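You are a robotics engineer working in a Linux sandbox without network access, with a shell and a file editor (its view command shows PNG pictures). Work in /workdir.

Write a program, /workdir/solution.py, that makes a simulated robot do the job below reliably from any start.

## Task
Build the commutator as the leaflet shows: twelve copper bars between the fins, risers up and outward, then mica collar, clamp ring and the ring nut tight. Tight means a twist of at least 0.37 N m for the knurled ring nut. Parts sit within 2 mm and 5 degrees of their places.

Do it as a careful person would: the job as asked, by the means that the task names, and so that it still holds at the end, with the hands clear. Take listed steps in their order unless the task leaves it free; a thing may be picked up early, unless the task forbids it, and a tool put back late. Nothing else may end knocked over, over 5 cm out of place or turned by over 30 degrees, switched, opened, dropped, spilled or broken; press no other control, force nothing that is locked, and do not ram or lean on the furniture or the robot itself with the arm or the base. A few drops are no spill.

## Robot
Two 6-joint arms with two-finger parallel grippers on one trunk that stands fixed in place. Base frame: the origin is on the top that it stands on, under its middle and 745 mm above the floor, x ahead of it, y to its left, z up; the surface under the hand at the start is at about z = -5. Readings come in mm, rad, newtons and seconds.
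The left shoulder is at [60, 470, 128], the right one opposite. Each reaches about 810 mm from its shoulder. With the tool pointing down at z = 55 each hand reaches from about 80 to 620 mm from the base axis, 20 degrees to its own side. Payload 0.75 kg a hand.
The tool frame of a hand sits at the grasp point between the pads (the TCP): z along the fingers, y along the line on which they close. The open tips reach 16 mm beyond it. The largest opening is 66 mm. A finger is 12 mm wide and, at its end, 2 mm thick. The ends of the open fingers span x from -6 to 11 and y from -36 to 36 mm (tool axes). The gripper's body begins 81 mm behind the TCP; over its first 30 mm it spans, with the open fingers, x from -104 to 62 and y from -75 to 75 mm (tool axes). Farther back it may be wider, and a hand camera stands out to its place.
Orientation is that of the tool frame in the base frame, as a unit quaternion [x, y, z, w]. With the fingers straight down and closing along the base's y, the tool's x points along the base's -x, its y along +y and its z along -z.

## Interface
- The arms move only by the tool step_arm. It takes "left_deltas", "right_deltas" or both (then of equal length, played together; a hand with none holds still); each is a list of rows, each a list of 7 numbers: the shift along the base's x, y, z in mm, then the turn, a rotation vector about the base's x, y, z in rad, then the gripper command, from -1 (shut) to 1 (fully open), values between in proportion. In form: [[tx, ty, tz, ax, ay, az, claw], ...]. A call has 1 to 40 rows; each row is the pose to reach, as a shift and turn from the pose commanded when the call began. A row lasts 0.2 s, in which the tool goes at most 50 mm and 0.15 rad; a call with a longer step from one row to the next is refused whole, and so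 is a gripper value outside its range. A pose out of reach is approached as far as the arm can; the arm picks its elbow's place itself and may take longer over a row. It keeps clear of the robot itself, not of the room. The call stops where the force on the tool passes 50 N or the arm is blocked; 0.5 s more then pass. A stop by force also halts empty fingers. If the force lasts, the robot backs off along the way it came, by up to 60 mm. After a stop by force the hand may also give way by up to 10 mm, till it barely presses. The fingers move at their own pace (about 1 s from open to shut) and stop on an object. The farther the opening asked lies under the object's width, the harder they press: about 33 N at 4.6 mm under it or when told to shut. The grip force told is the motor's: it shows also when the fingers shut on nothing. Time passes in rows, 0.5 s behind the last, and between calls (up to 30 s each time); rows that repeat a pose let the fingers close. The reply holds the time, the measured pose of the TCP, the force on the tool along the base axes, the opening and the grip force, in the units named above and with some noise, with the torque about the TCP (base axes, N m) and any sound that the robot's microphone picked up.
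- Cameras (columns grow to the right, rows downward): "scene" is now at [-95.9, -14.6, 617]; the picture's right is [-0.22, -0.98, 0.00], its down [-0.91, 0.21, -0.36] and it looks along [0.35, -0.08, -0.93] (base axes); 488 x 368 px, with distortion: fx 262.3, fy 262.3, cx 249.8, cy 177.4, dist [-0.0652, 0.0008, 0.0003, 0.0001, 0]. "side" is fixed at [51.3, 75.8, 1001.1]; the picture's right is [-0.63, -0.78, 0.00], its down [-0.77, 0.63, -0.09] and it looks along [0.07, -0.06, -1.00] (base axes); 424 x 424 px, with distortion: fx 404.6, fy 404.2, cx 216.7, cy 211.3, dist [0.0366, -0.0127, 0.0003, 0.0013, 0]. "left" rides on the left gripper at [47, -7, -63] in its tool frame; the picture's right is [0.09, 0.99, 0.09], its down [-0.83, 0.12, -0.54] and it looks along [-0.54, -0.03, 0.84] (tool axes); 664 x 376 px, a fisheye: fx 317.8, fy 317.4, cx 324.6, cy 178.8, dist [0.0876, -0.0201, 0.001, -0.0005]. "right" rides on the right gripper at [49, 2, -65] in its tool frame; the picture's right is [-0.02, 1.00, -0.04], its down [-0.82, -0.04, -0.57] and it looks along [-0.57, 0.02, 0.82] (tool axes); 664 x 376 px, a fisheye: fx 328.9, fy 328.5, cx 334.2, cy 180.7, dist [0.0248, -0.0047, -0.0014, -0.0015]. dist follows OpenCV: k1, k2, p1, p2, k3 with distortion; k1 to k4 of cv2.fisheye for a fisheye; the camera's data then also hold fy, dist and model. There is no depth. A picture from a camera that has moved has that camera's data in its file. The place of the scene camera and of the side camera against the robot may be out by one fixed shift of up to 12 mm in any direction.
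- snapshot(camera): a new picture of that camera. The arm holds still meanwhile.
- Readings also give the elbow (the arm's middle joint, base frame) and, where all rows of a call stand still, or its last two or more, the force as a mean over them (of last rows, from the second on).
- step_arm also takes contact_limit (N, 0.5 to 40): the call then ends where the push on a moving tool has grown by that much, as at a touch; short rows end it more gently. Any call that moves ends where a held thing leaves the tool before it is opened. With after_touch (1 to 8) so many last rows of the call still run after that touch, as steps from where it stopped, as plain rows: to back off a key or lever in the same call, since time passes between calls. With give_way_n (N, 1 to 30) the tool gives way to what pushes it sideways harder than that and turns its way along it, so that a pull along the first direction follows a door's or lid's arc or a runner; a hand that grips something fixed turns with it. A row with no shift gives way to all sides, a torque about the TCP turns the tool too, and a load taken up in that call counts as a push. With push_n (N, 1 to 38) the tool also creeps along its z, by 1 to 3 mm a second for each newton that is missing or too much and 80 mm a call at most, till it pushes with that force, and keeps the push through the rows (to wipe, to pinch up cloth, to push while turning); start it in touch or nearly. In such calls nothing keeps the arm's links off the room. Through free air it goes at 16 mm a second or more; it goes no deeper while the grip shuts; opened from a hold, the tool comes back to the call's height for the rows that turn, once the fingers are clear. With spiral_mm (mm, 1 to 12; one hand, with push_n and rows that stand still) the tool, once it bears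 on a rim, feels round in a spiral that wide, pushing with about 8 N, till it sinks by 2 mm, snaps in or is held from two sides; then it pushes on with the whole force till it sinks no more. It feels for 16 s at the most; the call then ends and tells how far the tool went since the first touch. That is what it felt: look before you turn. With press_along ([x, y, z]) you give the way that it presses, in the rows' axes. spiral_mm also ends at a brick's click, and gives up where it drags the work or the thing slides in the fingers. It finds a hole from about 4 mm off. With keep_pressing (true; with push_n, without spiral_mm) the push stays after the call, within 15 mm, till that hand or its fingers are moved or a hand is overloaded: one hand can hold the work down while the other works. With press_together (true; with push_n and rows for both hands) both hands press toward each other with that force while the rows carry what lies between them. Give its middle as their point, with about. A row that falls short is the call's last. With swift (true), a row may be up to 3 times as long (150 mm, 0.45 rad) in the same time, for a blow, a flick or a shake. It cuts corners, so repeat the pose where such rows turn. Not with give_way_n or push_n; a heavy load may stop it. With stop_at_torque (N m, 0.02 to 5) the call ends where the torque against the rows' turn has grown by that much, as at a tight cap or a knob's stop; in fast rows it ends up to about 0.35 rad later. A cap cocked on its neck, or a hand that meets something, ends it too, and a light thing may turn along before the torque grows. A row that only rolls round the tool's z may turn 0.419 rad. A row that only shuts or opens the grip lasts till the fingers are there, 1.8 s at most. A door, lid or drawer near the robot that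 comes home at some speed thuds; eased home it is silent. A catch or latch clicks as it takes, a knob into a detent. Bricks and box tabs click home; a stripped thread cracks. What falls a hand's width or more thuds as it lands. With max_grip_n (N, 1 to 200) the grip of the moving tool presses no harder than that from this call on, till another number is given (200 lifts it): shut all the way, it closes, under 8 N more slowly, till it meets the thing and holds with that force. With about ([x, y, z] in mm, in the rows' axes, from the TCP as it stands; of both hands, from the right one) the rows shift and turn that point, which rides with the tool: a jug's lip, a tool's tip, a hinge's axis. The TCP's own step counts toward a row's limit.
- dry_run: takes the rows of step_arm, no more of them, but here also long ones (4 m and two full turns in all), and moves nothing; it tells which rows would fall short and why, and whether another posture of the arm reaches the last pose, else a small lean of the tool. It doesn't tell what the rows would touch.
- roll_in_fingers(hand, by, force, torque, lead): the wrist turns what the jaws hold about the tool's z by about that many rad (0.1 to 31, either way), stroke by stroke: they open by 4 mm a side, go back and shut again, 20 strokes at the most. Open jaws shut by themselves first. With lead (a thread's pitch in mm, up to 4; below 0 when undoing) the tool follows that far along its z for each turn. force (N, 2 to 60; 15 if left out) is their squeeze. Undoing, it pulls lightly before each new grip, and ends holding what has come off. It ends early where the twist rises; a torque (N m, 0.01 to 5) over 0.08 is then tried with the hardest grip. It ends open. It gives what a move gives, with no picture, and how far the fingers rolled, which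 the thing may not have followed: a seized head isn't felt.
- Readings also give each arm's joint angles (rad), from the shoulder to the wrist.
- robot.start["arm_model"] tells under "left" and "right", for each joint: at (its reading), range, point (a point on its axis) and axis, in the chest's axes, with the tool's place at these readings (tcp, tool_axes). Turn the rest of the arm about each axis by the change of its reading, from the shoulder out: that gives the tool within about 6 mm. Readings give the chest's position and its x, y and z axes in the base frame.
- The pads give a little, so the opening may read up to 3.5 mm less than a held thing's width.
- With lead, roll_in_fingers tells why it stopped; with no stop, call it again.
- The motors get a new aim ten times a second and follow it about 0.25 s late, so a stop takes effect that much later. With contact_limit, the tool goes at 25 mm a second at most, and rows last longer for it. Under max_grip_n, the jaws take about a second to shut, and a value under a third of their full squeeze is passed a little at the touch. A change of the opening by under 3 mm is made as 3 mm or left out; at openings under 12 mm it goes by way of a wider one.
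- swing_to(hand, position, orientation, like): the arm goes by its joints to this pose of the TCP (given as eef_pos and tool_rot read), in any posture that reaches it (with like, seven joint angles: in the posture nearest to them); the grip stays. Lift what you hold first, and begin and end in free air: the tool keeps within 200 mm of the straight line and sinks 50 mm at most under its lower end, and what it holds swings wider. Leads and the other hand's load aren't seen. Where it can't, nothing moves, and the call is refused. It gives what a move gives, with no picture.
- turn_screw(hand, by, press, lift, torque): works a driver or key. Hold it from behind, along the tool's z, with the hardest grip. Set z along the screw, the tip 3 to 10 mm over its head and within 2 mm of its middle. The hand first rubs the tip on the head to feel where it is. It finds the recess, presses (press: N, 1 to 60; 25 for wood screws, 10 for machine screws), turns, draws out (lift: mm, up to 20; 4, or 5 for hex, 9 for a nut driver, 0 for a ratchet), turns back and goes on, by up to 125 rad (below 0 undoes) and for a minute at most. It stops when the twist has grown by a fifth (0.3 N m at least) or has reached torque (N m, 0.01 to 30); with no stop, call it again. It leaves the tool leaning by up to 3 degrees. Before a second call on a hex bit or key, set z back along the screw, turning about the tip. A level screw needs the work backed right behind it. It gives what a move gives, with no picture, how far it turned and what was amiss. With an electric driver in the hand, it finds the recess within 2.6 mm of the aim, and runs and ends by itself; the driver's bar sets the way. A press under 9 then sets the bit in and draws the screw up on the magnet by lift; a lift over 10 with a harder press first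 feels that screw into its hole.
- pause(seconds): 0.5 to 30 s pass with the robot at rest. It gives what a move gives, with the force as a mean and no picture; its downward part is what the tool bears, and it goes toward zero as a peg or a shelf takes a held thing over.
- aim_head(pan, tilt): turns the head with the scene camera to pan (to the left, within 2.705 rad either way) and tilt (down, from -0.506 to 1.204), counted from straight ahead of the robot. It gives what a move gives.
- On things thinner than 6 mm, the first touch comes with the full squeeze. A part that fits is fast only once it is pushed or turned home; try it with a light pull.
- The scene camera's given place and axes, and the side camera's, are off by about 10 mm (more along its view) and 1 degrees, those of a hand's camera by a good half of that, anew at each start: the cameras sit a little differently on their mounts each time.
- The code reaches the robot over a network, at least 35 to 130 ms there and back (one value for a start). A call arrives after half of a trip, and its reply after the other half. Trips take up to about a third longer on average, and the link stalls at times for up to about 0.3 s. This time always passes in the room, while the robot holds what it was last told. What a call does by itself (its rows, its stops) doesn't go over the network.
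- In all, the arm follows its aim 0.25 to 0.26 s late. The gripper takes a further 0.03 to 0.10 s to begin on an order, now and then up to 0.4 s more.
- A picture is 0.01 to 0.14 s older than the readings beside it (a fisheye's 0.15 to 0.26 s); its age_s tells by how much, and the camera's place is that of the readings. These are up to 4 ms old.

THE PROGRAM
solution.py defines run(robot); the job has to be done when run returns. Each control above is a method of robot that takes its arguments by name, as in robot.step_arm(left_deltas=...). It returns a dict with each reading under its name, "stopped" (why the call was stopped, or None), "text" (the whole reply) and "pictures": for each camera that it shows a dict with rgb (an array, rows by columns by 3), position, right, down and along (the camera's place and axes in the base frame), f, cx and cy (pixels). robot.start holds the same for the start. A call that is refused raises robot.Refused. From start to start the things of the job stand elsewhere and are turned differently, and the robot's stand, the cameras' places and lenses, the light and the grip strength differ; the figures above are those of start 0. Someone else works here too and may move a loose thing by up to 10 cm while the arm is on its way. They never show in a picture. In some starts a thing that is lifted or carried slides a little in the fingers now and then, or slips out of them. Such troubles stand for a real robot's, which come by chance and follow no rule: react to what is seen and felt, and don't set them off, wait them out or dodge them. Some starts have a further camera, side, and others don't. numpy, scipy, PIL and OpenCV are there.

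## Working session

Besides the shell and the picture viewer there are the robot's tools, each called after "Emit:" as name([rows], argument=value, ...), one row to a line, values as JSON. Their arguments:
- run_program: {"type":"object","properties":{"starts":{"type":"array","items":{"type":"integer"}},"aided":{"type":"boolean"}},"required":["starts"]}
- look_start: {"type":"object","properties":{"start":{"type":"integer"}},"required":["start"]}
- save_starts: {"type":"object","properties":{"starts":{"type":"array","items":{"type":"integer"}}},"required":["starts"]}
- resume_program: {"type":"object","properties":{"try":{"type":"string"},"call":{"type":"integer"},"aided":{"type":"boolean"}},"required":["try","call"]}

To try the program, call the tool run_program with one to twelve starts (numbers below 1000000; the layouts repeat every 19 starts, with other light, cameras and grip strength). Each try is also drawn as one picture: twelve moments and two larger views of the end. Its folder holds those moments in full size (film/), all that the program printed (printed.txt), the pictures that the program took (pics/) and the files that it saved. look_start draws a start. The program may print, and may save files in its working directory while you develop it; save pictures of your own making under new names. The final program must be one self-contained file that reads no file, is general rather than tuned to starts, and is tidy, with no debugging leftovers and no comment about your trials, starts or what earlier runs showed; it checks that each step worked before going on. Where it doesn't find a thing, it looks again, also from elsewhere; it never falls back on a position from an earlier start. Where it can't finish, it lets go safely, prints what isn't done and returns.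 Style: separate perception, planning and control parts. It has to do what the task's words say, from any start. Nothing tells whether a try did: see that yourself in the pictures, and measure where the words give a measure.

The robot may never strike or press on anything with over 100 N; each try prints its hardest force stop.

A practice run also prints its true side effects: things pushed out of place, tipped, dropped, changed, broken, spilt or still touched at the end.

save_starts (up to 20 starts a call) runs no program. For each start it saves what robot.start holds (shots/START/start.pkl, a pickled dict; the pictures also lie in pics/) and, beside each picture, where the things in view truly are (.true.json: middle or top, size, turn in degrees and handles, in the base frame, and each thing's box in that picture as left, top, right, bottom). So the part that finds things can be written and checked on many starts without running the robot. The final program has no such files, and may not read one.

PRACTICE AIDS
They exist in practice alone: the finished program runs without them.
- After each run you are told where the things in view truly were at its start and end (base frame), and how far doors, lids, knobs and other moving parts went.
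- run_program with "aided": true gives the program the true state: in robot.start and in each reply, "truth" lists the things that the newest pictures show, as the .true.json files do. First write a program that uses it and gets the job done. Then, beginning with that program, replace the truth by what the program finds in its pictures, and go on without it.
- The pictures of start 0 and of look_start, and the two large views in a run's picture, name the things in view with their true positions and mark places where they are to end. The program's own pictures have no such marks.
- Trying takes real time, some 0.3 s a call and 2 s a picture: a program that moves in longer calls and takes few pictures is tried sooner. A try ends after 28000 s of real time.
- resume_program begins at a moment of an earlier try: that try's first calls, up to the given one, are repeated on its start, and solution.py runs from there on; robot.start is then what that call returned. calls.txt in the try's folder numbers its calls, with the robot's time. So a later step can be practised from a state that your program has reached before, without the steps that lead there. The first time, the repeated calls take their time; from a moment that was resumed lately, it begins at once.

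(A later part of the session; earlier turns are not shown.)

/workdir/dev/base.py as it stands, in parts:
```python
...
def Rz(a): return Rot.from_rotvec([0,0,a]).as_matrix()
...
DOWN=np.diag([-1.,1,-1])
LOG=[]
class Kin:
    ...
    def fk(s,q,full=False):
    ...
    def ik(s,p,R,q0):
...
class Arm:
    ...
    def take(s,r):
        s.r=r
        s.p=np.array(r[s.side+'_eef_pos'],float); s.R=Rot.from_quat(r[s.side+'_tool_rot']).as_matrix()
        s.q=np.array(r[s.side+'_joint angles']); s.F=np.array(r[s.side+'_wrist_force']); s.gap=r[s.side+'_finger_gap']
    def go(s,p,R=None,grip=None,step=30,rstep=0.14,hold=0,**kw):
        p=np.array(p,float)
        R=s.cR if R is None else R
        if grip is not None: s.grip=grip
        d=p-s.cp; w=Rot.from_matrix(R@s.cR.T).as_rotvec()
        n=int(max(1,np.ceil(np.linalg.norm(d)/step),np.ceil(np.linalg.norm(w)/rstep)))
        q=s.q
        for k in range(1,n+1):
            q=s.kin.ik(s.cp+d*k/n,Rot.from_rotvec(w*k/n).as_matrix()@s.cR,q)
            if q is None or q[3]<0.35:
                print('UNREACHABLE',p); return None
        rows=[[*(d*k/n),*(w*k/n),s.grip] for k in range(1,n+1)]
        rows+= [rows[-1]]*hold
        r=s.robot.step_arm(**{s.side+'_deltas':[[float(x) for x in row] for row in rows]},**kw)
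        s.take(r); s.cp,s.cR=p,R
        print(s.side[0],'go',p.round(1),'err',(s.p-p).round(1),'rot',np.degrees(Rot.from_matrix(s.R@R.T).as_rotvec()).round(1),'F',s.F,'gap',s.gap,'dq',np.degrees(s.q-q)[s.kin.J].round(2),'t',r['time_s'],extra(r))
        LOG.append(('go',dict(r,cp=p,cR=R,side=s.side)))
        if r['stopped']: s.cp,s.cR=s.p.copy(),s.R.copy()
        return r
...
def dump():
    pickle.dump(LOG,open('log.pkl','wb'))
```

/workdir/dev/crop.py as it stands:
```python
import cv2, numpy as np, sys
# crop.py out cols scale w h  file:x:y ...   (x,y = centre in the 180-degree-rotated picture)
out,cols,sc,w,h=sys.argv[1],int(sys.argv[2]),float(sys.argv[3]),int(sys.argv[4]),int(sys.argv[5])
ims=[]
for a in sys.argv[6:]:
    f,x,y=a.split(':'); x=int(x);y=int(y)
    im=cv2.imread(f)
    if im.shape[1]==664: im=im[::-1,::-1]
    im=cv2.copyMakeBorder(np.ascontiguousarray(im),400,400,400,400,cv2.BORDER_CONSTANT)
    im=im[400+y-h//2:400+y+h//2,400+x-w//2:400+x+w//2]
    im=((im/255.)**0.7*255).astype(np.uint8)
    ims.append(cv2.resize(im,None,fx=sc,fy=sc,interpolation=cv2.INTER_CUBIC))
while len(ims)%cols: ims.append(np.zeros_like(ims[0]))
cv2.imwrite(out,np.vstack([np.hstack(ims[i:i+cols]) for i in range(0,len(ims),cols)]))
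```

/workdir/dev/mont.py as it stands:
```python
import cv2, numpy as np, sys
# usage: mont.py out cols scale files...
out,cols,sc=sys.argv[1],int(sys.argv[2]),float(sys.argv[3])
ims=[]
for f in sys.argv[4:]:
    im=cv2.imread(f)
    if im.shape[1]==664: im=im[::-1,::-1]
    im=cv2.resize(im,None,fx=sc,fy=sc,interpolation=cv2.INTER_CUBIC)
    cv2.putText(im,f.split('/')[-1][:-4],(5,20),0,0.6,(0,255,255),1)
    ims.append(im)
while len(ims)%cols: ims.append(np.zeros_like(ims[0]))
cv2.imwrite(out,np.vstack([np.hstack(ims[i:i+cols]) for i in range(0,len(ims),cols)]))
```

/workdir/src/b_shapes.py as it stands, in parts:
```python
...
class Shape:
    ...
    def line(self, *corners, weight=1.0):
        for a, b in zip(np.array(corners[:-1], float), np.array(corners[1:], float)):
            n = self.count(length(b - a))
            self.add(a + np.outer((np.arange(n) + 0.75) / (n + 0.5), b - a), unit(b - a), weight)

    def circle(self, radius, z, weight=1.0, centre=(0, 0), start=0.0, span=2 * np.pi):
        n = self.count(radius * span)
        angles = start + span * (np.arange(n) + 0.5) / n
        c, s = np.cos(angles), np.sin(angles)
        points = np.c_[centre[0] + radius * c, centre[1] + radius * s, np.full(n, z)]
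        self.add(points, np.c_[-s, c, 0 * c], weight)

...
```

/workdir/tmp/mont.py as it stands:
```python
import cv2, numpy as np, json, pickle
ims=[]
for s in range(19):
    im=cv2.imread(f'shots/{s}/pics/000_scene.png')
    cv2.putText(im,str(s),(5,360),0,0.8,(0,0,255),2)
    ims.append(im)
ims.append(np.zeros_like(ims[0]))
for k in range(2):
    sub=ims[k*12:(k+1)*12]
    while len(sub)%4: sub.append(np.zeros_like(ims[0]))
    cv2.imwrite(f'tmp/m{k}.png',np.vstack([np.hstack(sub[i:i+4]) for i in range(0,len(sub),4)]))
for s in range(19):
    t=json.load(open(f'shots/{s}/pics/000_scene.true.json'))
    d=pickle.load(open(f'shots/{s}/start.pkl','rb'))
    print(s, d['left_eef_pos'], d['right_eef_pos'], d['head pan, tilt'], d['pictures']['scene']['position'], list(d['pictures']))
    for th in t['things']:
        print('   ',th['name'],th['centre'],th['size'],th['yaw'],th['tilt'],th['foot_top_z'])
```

View /workdir/tmp/a.png

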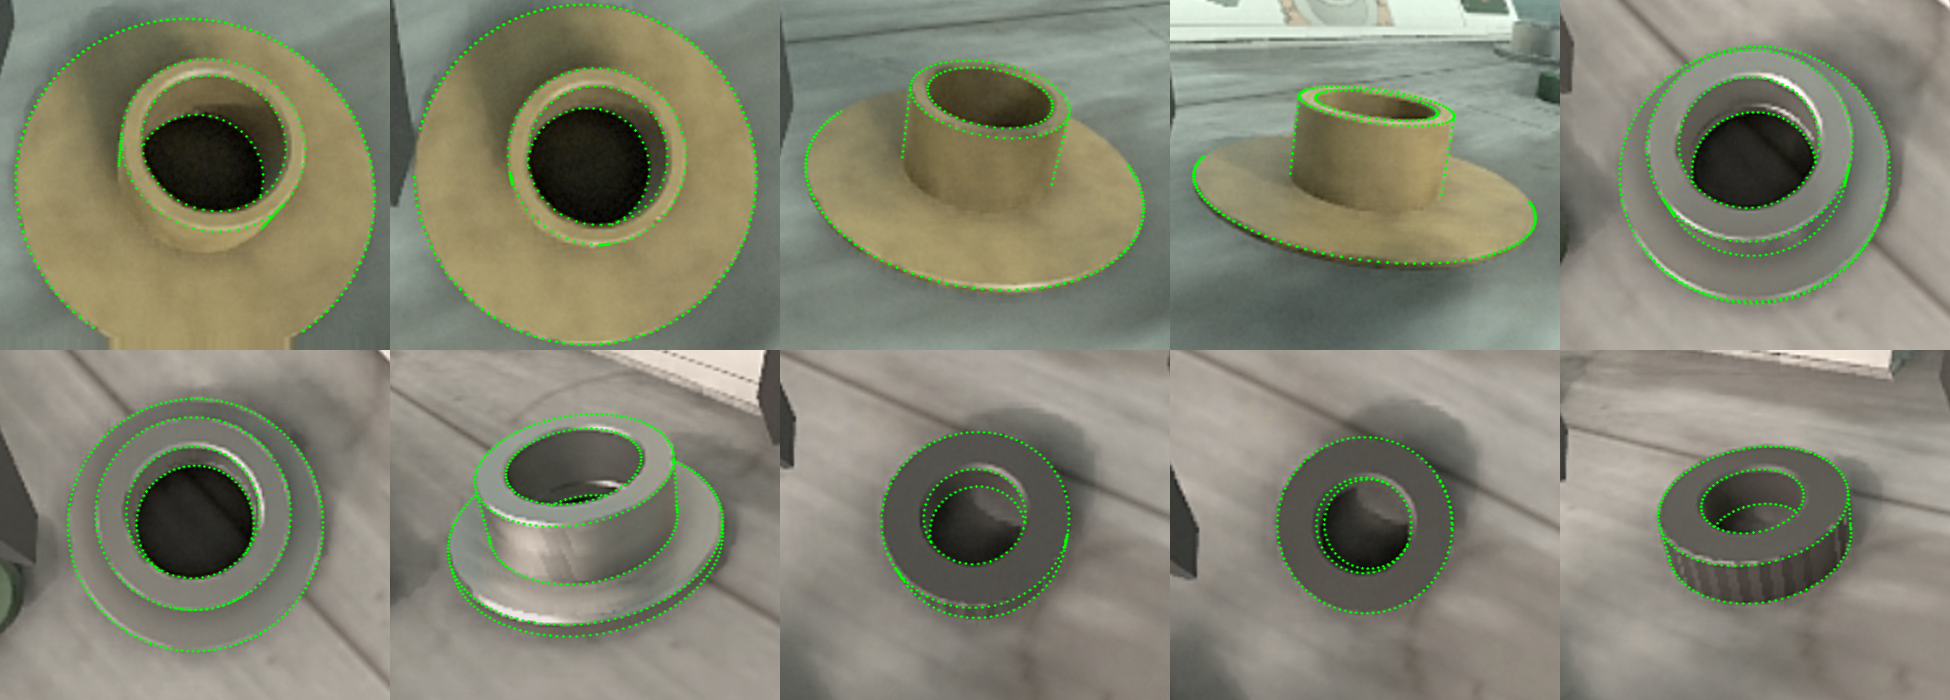

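```bash
cd /workdir
cat > dev/e3.py <<'E'
def run(robot):
    L,R=Arm(robot,'left'),Arm(robot,'right')
    L.go([250,330,220],DOWN)
    R.go([260,-60,150],Rz(1.0)@DOWN)
    q0=R.kin.ik(R.cp,R.cR,R.q)
    def goq(q,**k):
        p,Q=R.kin.fk(q); Q=Rot.from_matrix(Q).as_matrix(); R.go(p,Q,**k)
    amp=np.radians([.2,.25,0,.25,.25,.25,.25])*np.array([1,-1,0,-1,1,1,1])
    seq=list(range(1,13))+list(range(11,-3,-1))+[-2,-2,-2]+[8,8,8,-2,-2,-2,18,18,18,18.3,18.6,18.9,19.2,19.5,0,0,0]
    for k in seq: goq(q0+amp*k)
    r=robot.pause(seconds=10); R.take(r); LOG.append(('go',dict(r,cp=R.cp,cR=R.cR,side='right')))
    rng=np.random.default_rng(0)
    for k in range(25): goq(q0+amp*(rng.uniform(-10,10,7)+[0,8,0,8,0,0,0]),hold=3)
    dump()
E
sed -i 's/^        print(s.side\[0\]/        if extra(r) or r["stopped"] or VERB: print(s.side[0]/; s/^LOG=\[\]/LOG=[];VERB=0/; s/^STD=(/STD=("left_mean","right_mean",/' dev/base.py; cat dev/base.py dev/e3.py > solution.py
cat > dev/fric.py <<'E'
exec(open('/workdir/dev/base.py').read())
import glob,sys
import matplotlib; matplotlib.use('Agg')
E
python3 -c "import matplotlib; print(matplotlib.__version__)"
```

```text
Traceback (most recent call last):
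  File "<string>", line 1, in <module>
    import matplotlib; print(matplotlib.__version__)
    ^^^^^^^^^^^^^^^^^
ModuleNotFoundError: No module named 'matplotlib'
```

Emit:
run_program(starts=[6,7], aided=true)

```text
start 6: the program ran to its end; ended at 86 s after 74 calls; force stops 0; side effects: none; picture: runs/006_start6/film.png
truly, at the start (base frame, mm): copper bar middle [164.0, 176.0, 23.0], turned 2.0 degrees; copper bar middle [165.0, 130.0, 23.0], turned 12.0 degrees; copper bar middle [166.0, 86.0, 23.0], turned 2.0 degrees; copper bar middle [233.0, 177.0, 23.0], turned -8.0 degrees; copper bar middle [234.0, 133.0, 23.0], turned 2.0 degrees; copper bar middle [236.0, 88.0, 23.0], turned 2.0 degrees; copper bar middle [201.0, -204.0, 23.0], turned -22.0 degrees; copper bar middle [176.0, -241.0, 23.0], turned -34.0 degrees; copper bar middle [151.0, -278.0, 23.0], turned -34.0 degrees; copper bar middle [258.0, -243.0, 23.0], turned -34.0 degrees; copper bar middle [233.0, -280.0, 23.0], turned -34.0 degrees; copper bar middle [209.0, -317.0, 23.0], turned -34.0 degrees; mica collar middle [351.0, 177.0, 2.0], turned -103.0 degrees; steel clamp ring middle [378.0, -147.0, 4.0], turned -79.0 degrees; knurled ring nut middle [344.0, -287.0, -1.0], turned -64.0 degrees; leaflet middle [562.0, -106.0, 127.0], turned -100.0 degrees
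truly, at the end (base frame, mm): copper bar middle [164.0, 176.0, 23.0], turned 2.0 degrees; copper bar middle [165.0, 130.0, 23.0], turned 12.0 degrees; copper bar middle [166.0, 86.0, 23.0], turned 2.0 degrees; copper bar middle [233.0, 177.0, 23.0], turned -8.0 degrees; copper bar middle [234.0, 133.0, 23.0], turned 2.0 degrees; copper bar middle [236.0, 88.0, 23.0], turned 2.0 degrees; copper bar middle [201.0, -204.0, 23.0], turned -22.0 degrees; copper bar middle [176.0, -241.0, 23.0], turned -34.0 degrees; copper bar middle [151.0, -278.0, 23.0], turned -34.0 degrees; copper bar middle [258.0, -243.0, 23.0], turned -34.0 degrees; copper bar middle [233.0, -280.0, 23.0], turned -34.0 degrees; copper bar middle [209.0, -317.0, 23.0], turned -34.0 degrees; mica collar middle [351.0, 177.0, 2.0], turned -103.0 degrees; steel clamp ring middle [378.0, -147.0, 4.0], turned -79.0 degrees; knurled ring nut middle [344.0, -287.0, -1.0], turned -64.0 degrees; pocket block middle [194.0, 132.0, 1.0], turned -88.0 degrees

start 7: the program ran to its end; ended at 86 s after 74 calls; force stops 0; side effects: none; picture: runs/006_start7/film.png
truly, at the start (base frame, mm): copper bar middle [208.0, 197.0, 24.0], turned -15.0 degrees; copper bar middle [196.0, 155.0, 24.0], turned -15.0 degrees; copper bar middle [185.0, 113.0, 24.0], turned -15.0 degrees; copper bar middle [273.0, 180.0, 24.0], turned -15.0 degrees; copper bar middle [262.0, 138.0, 24.0], turned -15.0 degrees; copper bar middle [251.0, 96.0, 24.0], turned -26.0 degrees; copper bar middle [169.0, -164.0, 24.0], turned -2.0 degrees; copper bar middle [161.0, -206.0, 24.0], turned -10.0 degrees; copper bar middle [154.0, -249.0, 24.0], turned -10.0 degrees; copper bar middle [236.0, -175.0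, 24.0], turned -10.0 degrees; copper bar middle [228.0, -218.0, 24.0], turned -10.0 degrees; copper bar middle [221.0, -261.0, 24.0], turned -10.0 degrees; mica collar middle [313.0, -197.0, 3.0], turned -103.0 degrees; steel clamp ring middle [379.0, 50.0, 5.0], turned 57.0 degrees; knurled ring nut middle [294.0, -288.0, 0.0], turned -94.0 degrees; pocket block middle [224.0, 148.0, 2.0], turned -105.0 degrees
truly, at the end (base frame, mm): copper bar middle [208.0, 197.0, 24.0], turned -15.0 degrees; copper bar middle [196.0, 155.0, 24.0], turned -15.0 degrees; copper bar middle [185.0, 113.0, 24.0], turned -15.0 degrees; copper bar middle [273.0, 180.0, 24.0], turned -15.0 degrees; copper bar middle [262.0, 138.0, 24.0], turned -15.0 degrees; copper bar middle [251.0, 96.0, 24.0], turned -26.0 degrees; copper bar middle [169.0, -164.0, 24.0], turned -2.0 degrees; copper bar middle [161.0, -206.0, 24.0], turned -10.0 degrees; copper bar middle [154.0, -249.0, 24.0], turned -10.0 degrees; copper bar middle [236.0, -175.0, 24.0], turned -10.0 degrees; copper bar middle [228.0, -218.0, 24.0], turned -10.0 degrees; copper bar middle [221.0, -261.0, 24.0], turned -10.0 degrees; mica collar middle [313.0, -197.0, 3.0], turned -103.0 degrees; steel clamp ring middle [379.0, 50.0, 5.0], turned 57.0 degrees; knurled ring nut middle [294.0, -288.0, 0.0], turned -94.0 degrees; pocket block middle [190.0, -211.0, 2.0], turned -100.0 degrees
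```

```bash
cd /workdir; cat > dev/plot.py <<'E'
import cv2,numpy as np
def plot(series,w=640,h=300,title='',dots=False):
    im=np.full((h,w,3),255,np.uint8)
    xs=np.concatenate([s[0] for s in series]); ys=np.concatenate([s[1] for s in series])
    x0,x1,y0,y1=xs.min(),xs.max(),ys.min(),ys.max()
    f=lambda x,y:(int(35+(x-x0)/(x1-x0+1e-9)*(w-45)),int(h-15-(y-y0)/(y1-y0+1e-9)*(h-35)))
    def ticks(a,b):
        st=10**np.floor(np.log10((b-a+1e-9)/2)); st*=1 if (b-a)/st<10 else 2
        return np.arange(np.ceil(a/st),b/st+1e-9)*st
    for y in ticks(y0,y1): cv2.line(im,f(x0,y),f(x1,y),(225,225,225)); cv2.putText(im,f'{y:.3g}',(0,f(x0,y)[1]),0,.35,(0,0,0))
    for x in ticks(x0,x1): cv2.line(im,f(x,y0),f(x,y1),(225,225,225)); cv2.putText(im,f'{x:.3g}',(f(x,y0)[0],h-3),0,.35,(0,0,0))
    for (x,y),c in zip(series,[(0,0,220),(200,0,0),(0,150,0),(0,140,255),(150,0,150),(0,0,0)]*9):
        p=[f(a,b) for a,b in zip(x,y)]
        if not dots: cv2.polylines(im,[np.array(p)],False,c,1,cv2.LINE_AA)
        for q in p: cv2.circle(im,q,2,c,-1)
    cv2.putText(im,title,(50,12),0,.45,(0,0,0)); return im
E
cat > dev/fric.py <<'E'
exec(open('/workdir/dev/base.py').read()); exec(open('/workdir/dev/plot.py').read())
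D=[]
for s in (6,7):
    st=pickle.load(open(f'shots/{s}/start.pkl','rb')); kin=Kin(st['arm_model']['right'],np.array(st['chest position']))
    Q=[];C=[];T=[]
    for k,r in pickle.load(open(f'runs/006_start{s}/log.pkl','rb')):
        if k!='go' or r['side']!='right': continue
        q=np.array(r['right_joint angles']); qc=kin.ik(r['cp'],r['cR'],q); qm=kin.ik(np.array(r['right_eef_pos']),Rot.from_quat(r['right_tool_rot']).as_matrix(),q)
        p,R,P,A=kin.fk(qm,True); tau=np.cross(A,p-P)@np.array(r['right_wrist_force'])/1000+A@np.array(r['right_torque'])
        Q.append(np.degrees(qm)[kin.J]); C.append(np.degrees(qc)[kin.J]); T.append(tau)
    D.append((np.array(Q),np.array(C),np.array(T)))
    Q,C,T=D[-1]; print([np.polyfit(np.radians(Q-C)[:,j],T[:,j],1).round(2) for j in range(6)])
rows=[]
for j in range(6):
    Q,C,T=D[0]; n=np.arange(len(Q))
    rows.append(np.hstack([plot([(n,C[:,j]-C[0,j]),(n,Q[:,j]-C[0,j]),(n,D[1][0][:,j]-D[1][1][0,j])],800,230,f'j{j} cmd red'),plot([(n,d[0][:,j]-d[1][:,j]) for d in D],700,230,'q-cmd'),plot([(d[0][:,j]-d[1][:,j],d[2][:,j]) for d in D],300,230,'tau',True)]))
cv2.imwrite('tmp/a.png',np.vstack(rows))
E
python3 dev/fric.py
```

```text
[array([31.65,  0.21]), array([92.55, -0.04]), array([165.62,  -0.61]), array([37.21, -0.6 ]), array([41.31, -0.25]), array([14.15,  0.14])]
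[array([34.54,  0.22]), array([87.06, -0.02]), array([152.62,  -1.27]), array([37.04, -0.56]), array([16.97, -0.19]), array([13.62,  0.09])]
```

View /workdir/tmp/a.png

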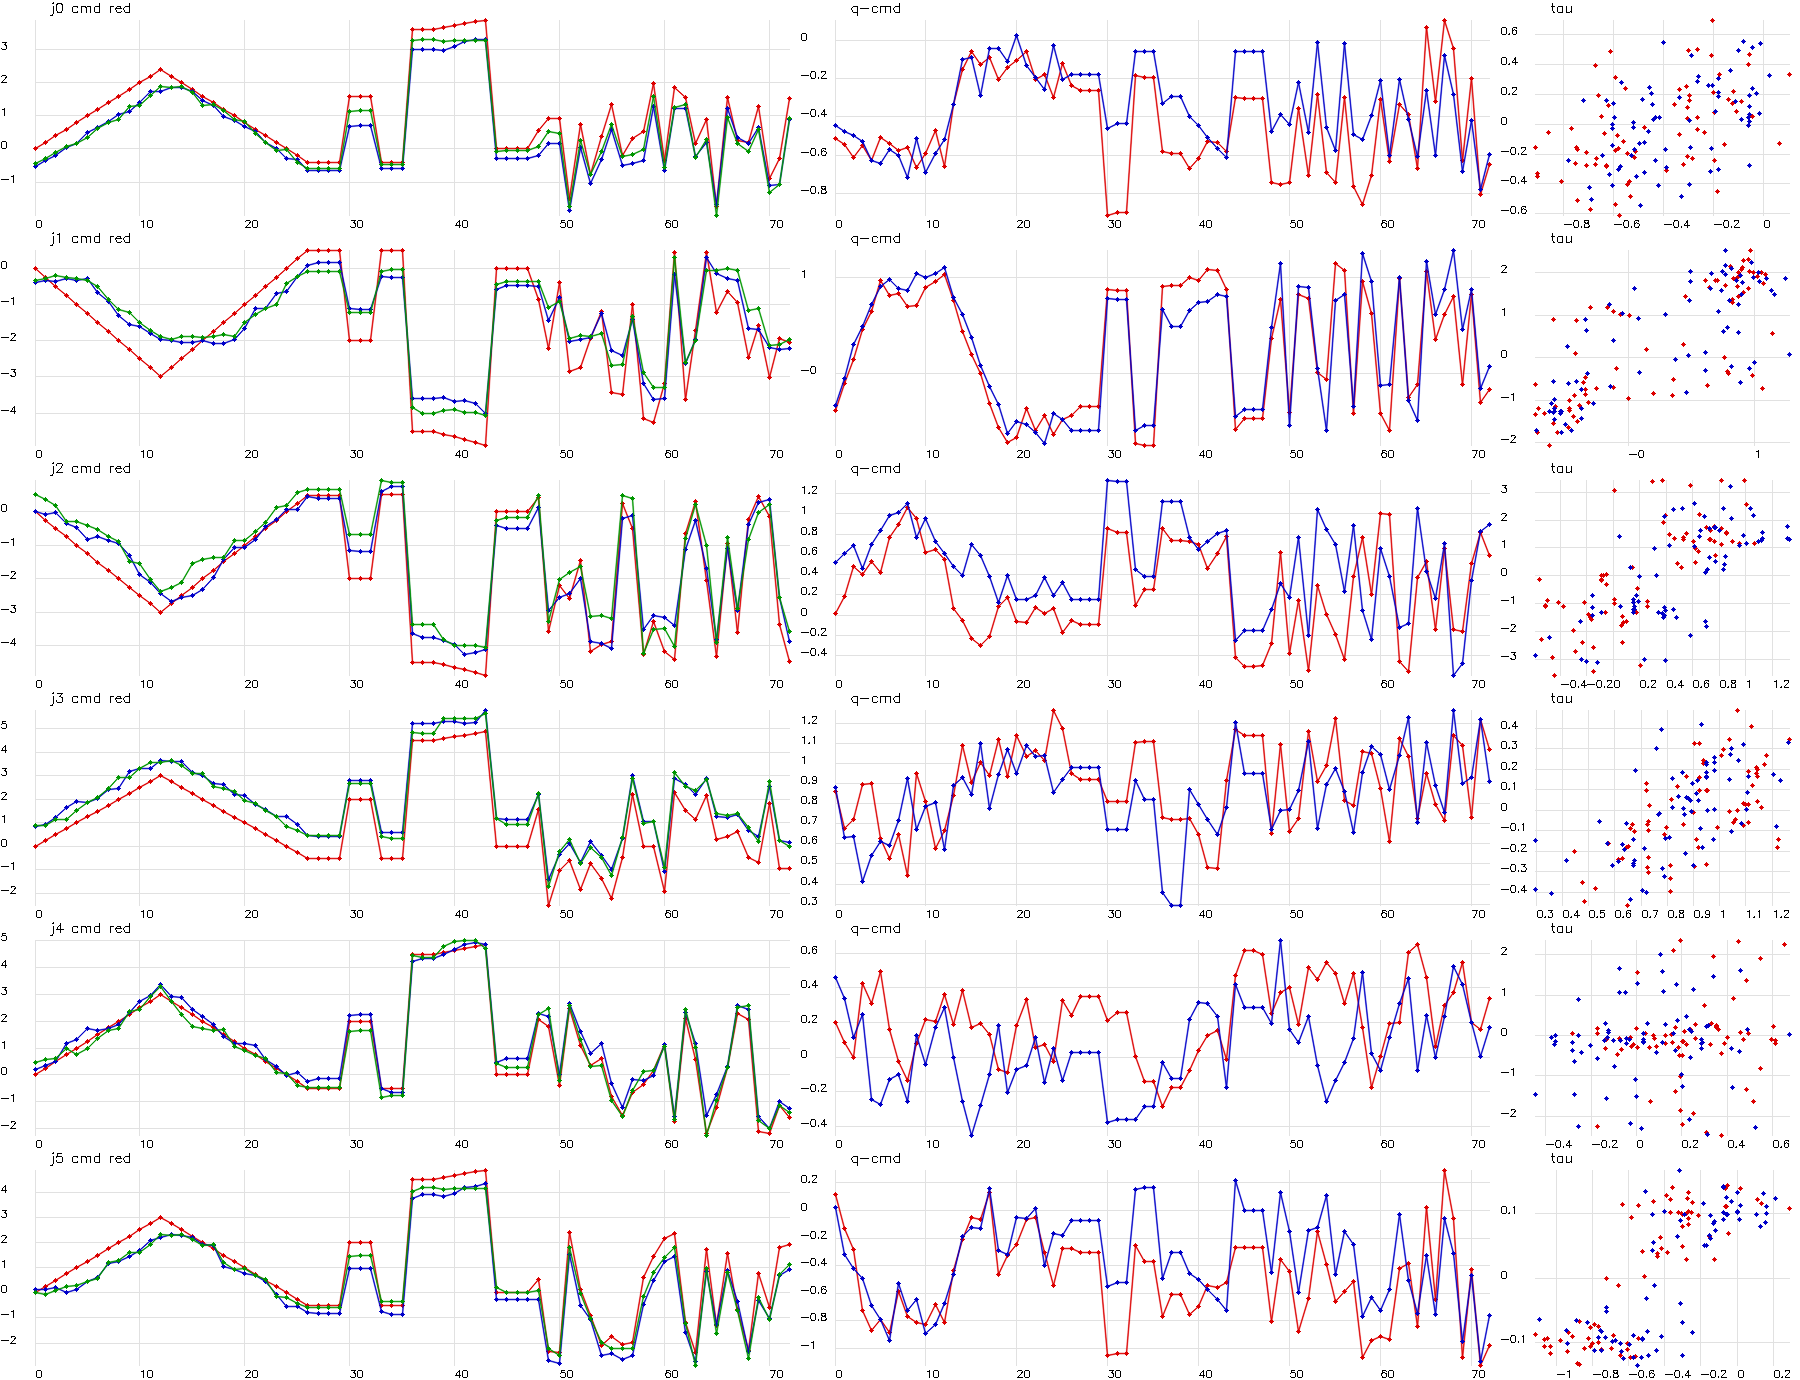

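```bash
cd /workdir; cat >> dev/fric.py <<'E'
from scipy.optimize import least_squares
def play(c,b):
    y=c[0];o=[]
    for x in c: y=np.clip(y,x-b,x+b); o.append(y)
    return np.array(o)
for Q,C,T in D:
    E=[];B=[]
    for j in range(6):
        b=min(np.arange(0,1.2,.02),key=lambda b:(Q[5:,j]-play(C[:,j],b)[5:]).std()); e=Q[:,j]-play(C[:,j],b); E.append(e-e[5:].mean()); B.append(b)
    E=np.array(E).T[5:]; print('band',np.round(B,2),'std',E.std(0).round(2)); print(np.corrcoef(E.T).round(2))
    q=np.zeros(7); q[kin.J]=np.radians(Q[0]); p,R,P,A=kin.fk(q,True); Jm=np.vstack([np.cross(A,p-P).T*np.pi/180,A.T])
    X=E@Jm.T; print('cart std',X.std(0).round(2),'small steps',X[:22].std(0).round(2),'lag1',[np.corrcoef(E[1:21,j],E[:20,j])[0,1].round(2) for j in range(6)])
print(np.c_[Q-C,T][5:45].round(2))
E
python3 dev/fric.py
```

```text
[array([31.65,  0.21]), array([92.55, -0.04]), array([165.62,  -0.61]), array([37.21, -0.6 ]), array([41.31, -0.25]), array([14.15,  0.14])]
[array([34.54,  0.22]), array([87.06, -0.02]), array([152.62,  -1.27]), array([37.04, -0.56]), array([16.97, -0.19]), array([13.62,  0.09])]
band [0.22 0.7  0.42 0.18 0.08 0.26] std [0.12 0.14 0.23 0.11 0.21 0.18]
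[[ 1.    0.03  0.06 -0.42 -0.2   0.72]
 [ 0.03  1.   -0.7  -0.2   0.56  0.17]
 [ 0.06 -0.7   1.   -0.11 -0.75 -0.07]
 [-0.42 -0.2  -0.11  1.    0.1  -0.33]
 [-0.2   0.56 -0.75  0.1   1.   -0.11]
 [ 0.72  0.17 -0.07 -0.33 -0.11  1.  ]]
cart std [0.79 0.77 0.92 0.18 0.12 0.12] small steps [0.48 0.64 0.68 0.15 0.13 0.12] lag1 [np.float64(-0.08), np.float64(0.28), np.float64(0.63), np.float64(-0.08), np.float64(0.38), np.float64(0.12)]
band [0.2  0.72 0.38 0.14 0.02 0.28] std [0.11 0.17 0.29 0.14 0.24 0.18]
[[ 1.   -0.33  0.2  -0.62 -0.09  0.75]
 [-0.33  1.   -0.54  0.26  0.42 -0.38]
 [ 0.2  -0.54  1.   -0.32 -0.85  0.24]
 [-0.62  0.26 -0.32  1.    0.26 -0.5 ]
 [-0.09  0.42 -0.85  0.26  1.   -0.14]
 [ 0.75 -0.38  0.24 -0.5  -0.14  1.  ]]
cart std [0.74 0.65 1.37 0.17 0.15 0.12] small steps [0.56 0.51 1.29 0.17 0.1  0.14] lag1 [np.float64(-0.03), np.float64(0.46), np.float64(0.43), np.float64(-0.09), np.float64(0.3), np.float64(-0.17)]
[[-0.64  0.91  0.84  0.61 -0.27 -0.79 -0.21  1.76  0.42 -0.25 -0.64 -0.11]
 [-0.57  0.98  0.98  0.59 -0.13 -0.94 -0.29  2.24  1.44 -0.27 -0.04 -0.1 ]
 [-0.6   0.89  1.01  0.71 -0.1  -0.53 -0.03  1.92  1.17 -0.19 -0.13 -0.12]
 [-0.72  0.86  1.1   0.93 -0.26 -0.73  0.15  1.81  1.23 -0.09  0.   -0.09]
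 [-0.51  1.04  0.77  0.67  0.13 -0.64 -0.17  2.    1.73 -0.27  0.28 -0.11]
 [-0.69  1.    0.95  0.79 -0.04 -0.89 -0.42  1.89  1.08 -0.32 -0.19 -0.07]
 [-0.59  1.04  0.73  0.81  0.17 -0.83  0.05  1.78  0.65 -0.13 -0.38 -0.07]
 [-0.52  1.1   0.61  0.57  0.29 -0.67  0.01  1.86  1.06 -0.16 -0.18 -0.1 ]
 [-0.34  0.79  0.48  0.89  0.   -0.47  0.18  0.7  -1.48  0.05 -1.5   0.04]
 [-0.1   0.61  0.39  0.93 -0.25 -0.19  0.49 -0.3  -3.05  0.42 -2.24  0.11]
 [-0.09  0.37  0.7   0.84 -0.45 -0.13  0.03 -0.04 -1.81  0.07 -1.45  0.09]
 [-0.29  0.08  0.59  1.1  -0.28 -0.13 -0.15 -0.34 -2.14  0.01 -1.46  0.08]
 [-0.04 -0.14  0.38  0.78 -0.1   0.16  0.51 -0.68 -1.49  0.39 -0.77  0.09]
 [-0.04 -0.33  0.13  0.95  0.18 -0.29  0.24 -0.36  0.31  0.19  0.37  0.1 ]
 [-0.11 -0.63  0.4   1.07 -0.21 -0.32  0.15 -1.25 -1.24  0.24 -0.25  0.17]
 [ 0.02 -0.5   0.16  0.95 -0.07 -0.05  0.33 -1.58 -1.11  0.23 -0.12  0.1 ]
 [-0.13 -0.54  0.15  1.09 -0.05 -0.06  0.36 -1.77 -1.3   0.32 -0.06  0.12]
 [-0.19 -0.62  0.19  1.04  0.11  0.02  0.08 -1.07 -0.92  0.15 -0.18  0.09]
 [-0.26 -0.74  0.37  1.04 -0.14 -0.4   0.32 -1.71 -1.35  0.27 -0.13  0.1 ]
 [-0.03 -0.42  0.19  0.86  0.05 -0.17  0.2  -0.56 -0.01  0.18  0.3   0.05]
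 [-0.21 -0.48  0.32  0.92 -0.14 -0.18 -0.17 -0.6   0.02  0.05  0.31  0.05]
 [-0.18 -0.59  0.15  0.98  0.03 -0.07  0.18 -1.2  -0.96  0.19 -0.09  0.14]
 [-0.18 -0.59  0.15  0.98  0.03 -0.07 -0.3  -1.26 -0.84  0.    0.06  0.1 ]
 [-0.18 -0.59  0.15  0.98  0.03 -0.07  0.31 -0.99 -0.95  0.26 -0.18  0.14]
 [-0.18 -0.59  0.15  0.98  0.03 -0.07  0.21 -1.44 -1.19  0.23 -0.14  0.09]
 [-0.46  0.78  1.34  0.67 -0.37 -0.55 -0.05  1.95  1.3  -0.26 -0.04 -0.13]
 [-0.43  0.78  1.32  0.67 -0.36 -0.52 -0.24  2.53  1.75 -0.26  0.01 -0.09]
 [-0.43  0.78  1.32  0.67 -0.36 -0.52  0.04  2.16  1.33 -0.14 -0.15 -0.1 ]
 [-0.06 -0.6   0.45  0.91 -0.36  0.15 -0.01 -1.28 -1.22  0.15 -0.23  0.13]
 [-0.06 -0.54  0.38  0.82 -0.28  0.16  0.02 -1.32 -1.42  0.15 -0.37  0.1 ]
 [-0.06 -0.54  0.38  0.82 -0.28  0.16 -0.28 -1.25 -1.12  0.01 -0.17  0.11]
 [-0.33  0.66  1.12  0.36 -0.03 -0.49 -0.48  1.97  1.27 -0.4  -0.1  -0.08]
 [-0.3   0.49  1.12  0.3  -0.12 -0.3  -0.4   2.04  1.56 -0.39  0.12 -0.12]
 [-0.3   0.49  1.12  0.3  -0.12 -0.3   0.02  1.79  1.34 -0.15  0.08 -0.07]
 [-0.4   0.65  0.77  0.87  0.22 -0.46  0.55  1.63  1.73  0.06  0.47 -0.01]
 [-0.44  0.74  0.65  0.79  0.32 -0.5   0.13  1.58  1.41 -0.14  0.24 -0.03]
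 [-0.51  0.75  0.73  0.72  0.31 -0.57 -0.35  2.03  1.69 -0.4   0.23 -0.12]
 [-0.57  0.82  0.8   0.64  0.23 -0.65  0.28  2.09  1.64 -0.07  0.15 -0.1 ]
 [-0.61  0.81  0.84  0.78 -0.17 -0.72 -0.34  1.35  0.25 -0.29 -0.57 -0.05]
 [-0.06 -0.45 -0.25  1.21  0.42  0.22  0.05 -1.7  -1.62  0.18 -0.32  0.12]]
```

```bash
cd /workdir
cat > dev/sag.py <<'E'
exec(open('/workdir/dev/base.py').read())
from scipy.optimize import least_squares
import glob
for run,s,side in (('005',6,'right'),('005',6,'left'),('003',0,'right')):
    st=pickle.load(open(f'shots/{s}/start.pkl','rb')); kin=Kin(st['arm_model'][side],np.array(st['chest position']))
    L=[r for k,r in pickle.load(open(glob.glob(f'runs/{run}*/log.pkl')[0],'rb')) if k=='go' and r['side']==side]
    def meas(r): return kin.ik(np.array(r[side+'_eef_pos']),Rot.from_quat(r[side+'_tool_rot']).as_matrix(),r[side+'_joint angles'])
    Q=np.array([meas(r) for r in [st]+L])
    def levers(q):
        p,R,P,A=kin.fk(q,True); pts=[P[2],P[4],p]; M=np.zeros((6,3))
        for j in range(6):
            for i,(pt,after) in enumerate(zip(pts,(1,3,5))):
                if j<=after: M[j,i]=-np.cross(A[j],pt-P[j])[2]/1000
        return M
    M=np.array([levers(q) for q in Q]); dQ=np.diff(Q,axis=0)[:,kin.J]
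    ok=(np.abs(dQ)>np.radians(.5))&(Q[1:,5:6]>0.7)
    def res(x):
        C=np.array([kin.ik(r['cp']+x[:3],r['cR']@Rot.from_rotvec(np.radians(x[3:6])).as_matrix(),q) for r,q in zip(L,Q[1:])])
        return np.degrees(Q[1:]-C)[:,kin.J]
    # linearise
    Js=[];E0=[]
    for r,q in zip(L,Q[1:]):
        p,R,P,A=kin.fk(q,True); Jm=np.vstack([np.cross(A,p-P).T,A.T]); Ji=np.linalg.inv(Jm)
        Js.append(-np.c_[np.degrees(Ji[:,:3]),Ji[:,3:]@R])
    Js=np.array(Js); E0=res(np.zeros(6))
    def sag(x,M): return np.stack([0*M[:,0,0],M[:,1]@x[12:15],M[:,2,1:]@x[15:17],M[:,3,2]*x[17],M[:,4,2]*x[18],0*M[:,0,0]],1)
    def f(x): return ((E0+Js@x[:6]+np.sign(dQ)*x[6:12]-sag(x,M[1:]))*ok)
    r=least_squares(lambda x:np.r_[f(x).ravel(),x*1e-3],np.zeros(19),loss='soft_l1',f_scale=.2); x=r.x
    print(side,'cmd0 off',x[:6].round(2),'band',x[6:12].round(2),'sag',x[12:].round(2),'rms',np.sqrt((f(x)**2).sum(0)/np.maximum(ok.sum(0),1)).round(2))
    q=Q[0].copy(); q[kin.J]-=np.radians(sag(x,M[:1])[0]); p,R=kin.fk(q); p0,R0=kin.fk(Q[0]); print('  from sag model',(p-p0).round(2),np.degrees(Rot.from_matrix(R0.T@R).as_rotvec()).round(2),'to DOWN',np.degrees(Rot.from_matrix(R0.T@DOWN).as_rotvec()).round(2),p0)
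    for j in (1,2): 
        e=-(f(x)[:,j]*np.sign(dQ[:,j]))[ok[:,j]]+x[6+j]; print('  band vs sag',j,np.polyfit(np.abs(sag(x,M[1:])[ok[:,j],j]),e,1).round(2))
E
python3 dev/sag.py
```

```text
right cmd0 off [-0.44 -0.54  9.08 -1.03 -0.81 -0.1 ] band [0.24 0.55 0.55 0.09 0.19 0.38] sag [ 2.24 -3.38  4.9  -8.49 10.05  6.33 -7.9 ] rms [0.12 1.4  1.64 1.24 2.35 1.96]
  from sag model [-0.41 -0.51  8.83] [-1.06 -0.86 -0.  ] to DOWN [-1.03 -0.92  0.46] [ 322.69979393 -140.80018495  244.80022931]
  band vs sag 1 [0.02 0.65]
  band vs sag 2 [ 1.63 -0.26]
left cmd0 off [-1.75  1.84  8.6   1.18 -0.63 -0.13] band [0.41 0.69 0.38 0.01 0.15 0.42] sag [ 0.87 -0.36  2.99  4.09 -3.12 27.03  6.07] rms [0.18 0.25 0.35 0.05 0.22 0.25]
  from sag model [-1.48  2.55  9.95] [ 1.25 -0.74 -0.  ] to DOWN [ 1.03 -0.57 -0.34] [265.99997939 114.49997788 288.90029163]
  band vs sag 1 [0.43 0.22]
  band vs sag 2 [-1.28  0.8 ]
right cmd0 off [-1.58 -1.79 11.23 -1.   -0.94 -0.14] band [0.25 0.59 0.51 0.13 0.18 0.52] sag [-0.51  3.03 -0.18 -1.02  2.28  3.77 -0.55] rms [0.14 0.22 0.18 0.2  0.16 0.2 ]
  from sag model [-1.23 -1.71 12.77] [-1.33 -0.97 -0.  ] to DOWN [-1.03 -0.92  0.57] [343.59993336 -72.40000269 243.80020127]
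  band vs sag 1 [ 0.59 -0.05]
  band vs sag 2 [1.25 0.09]
```

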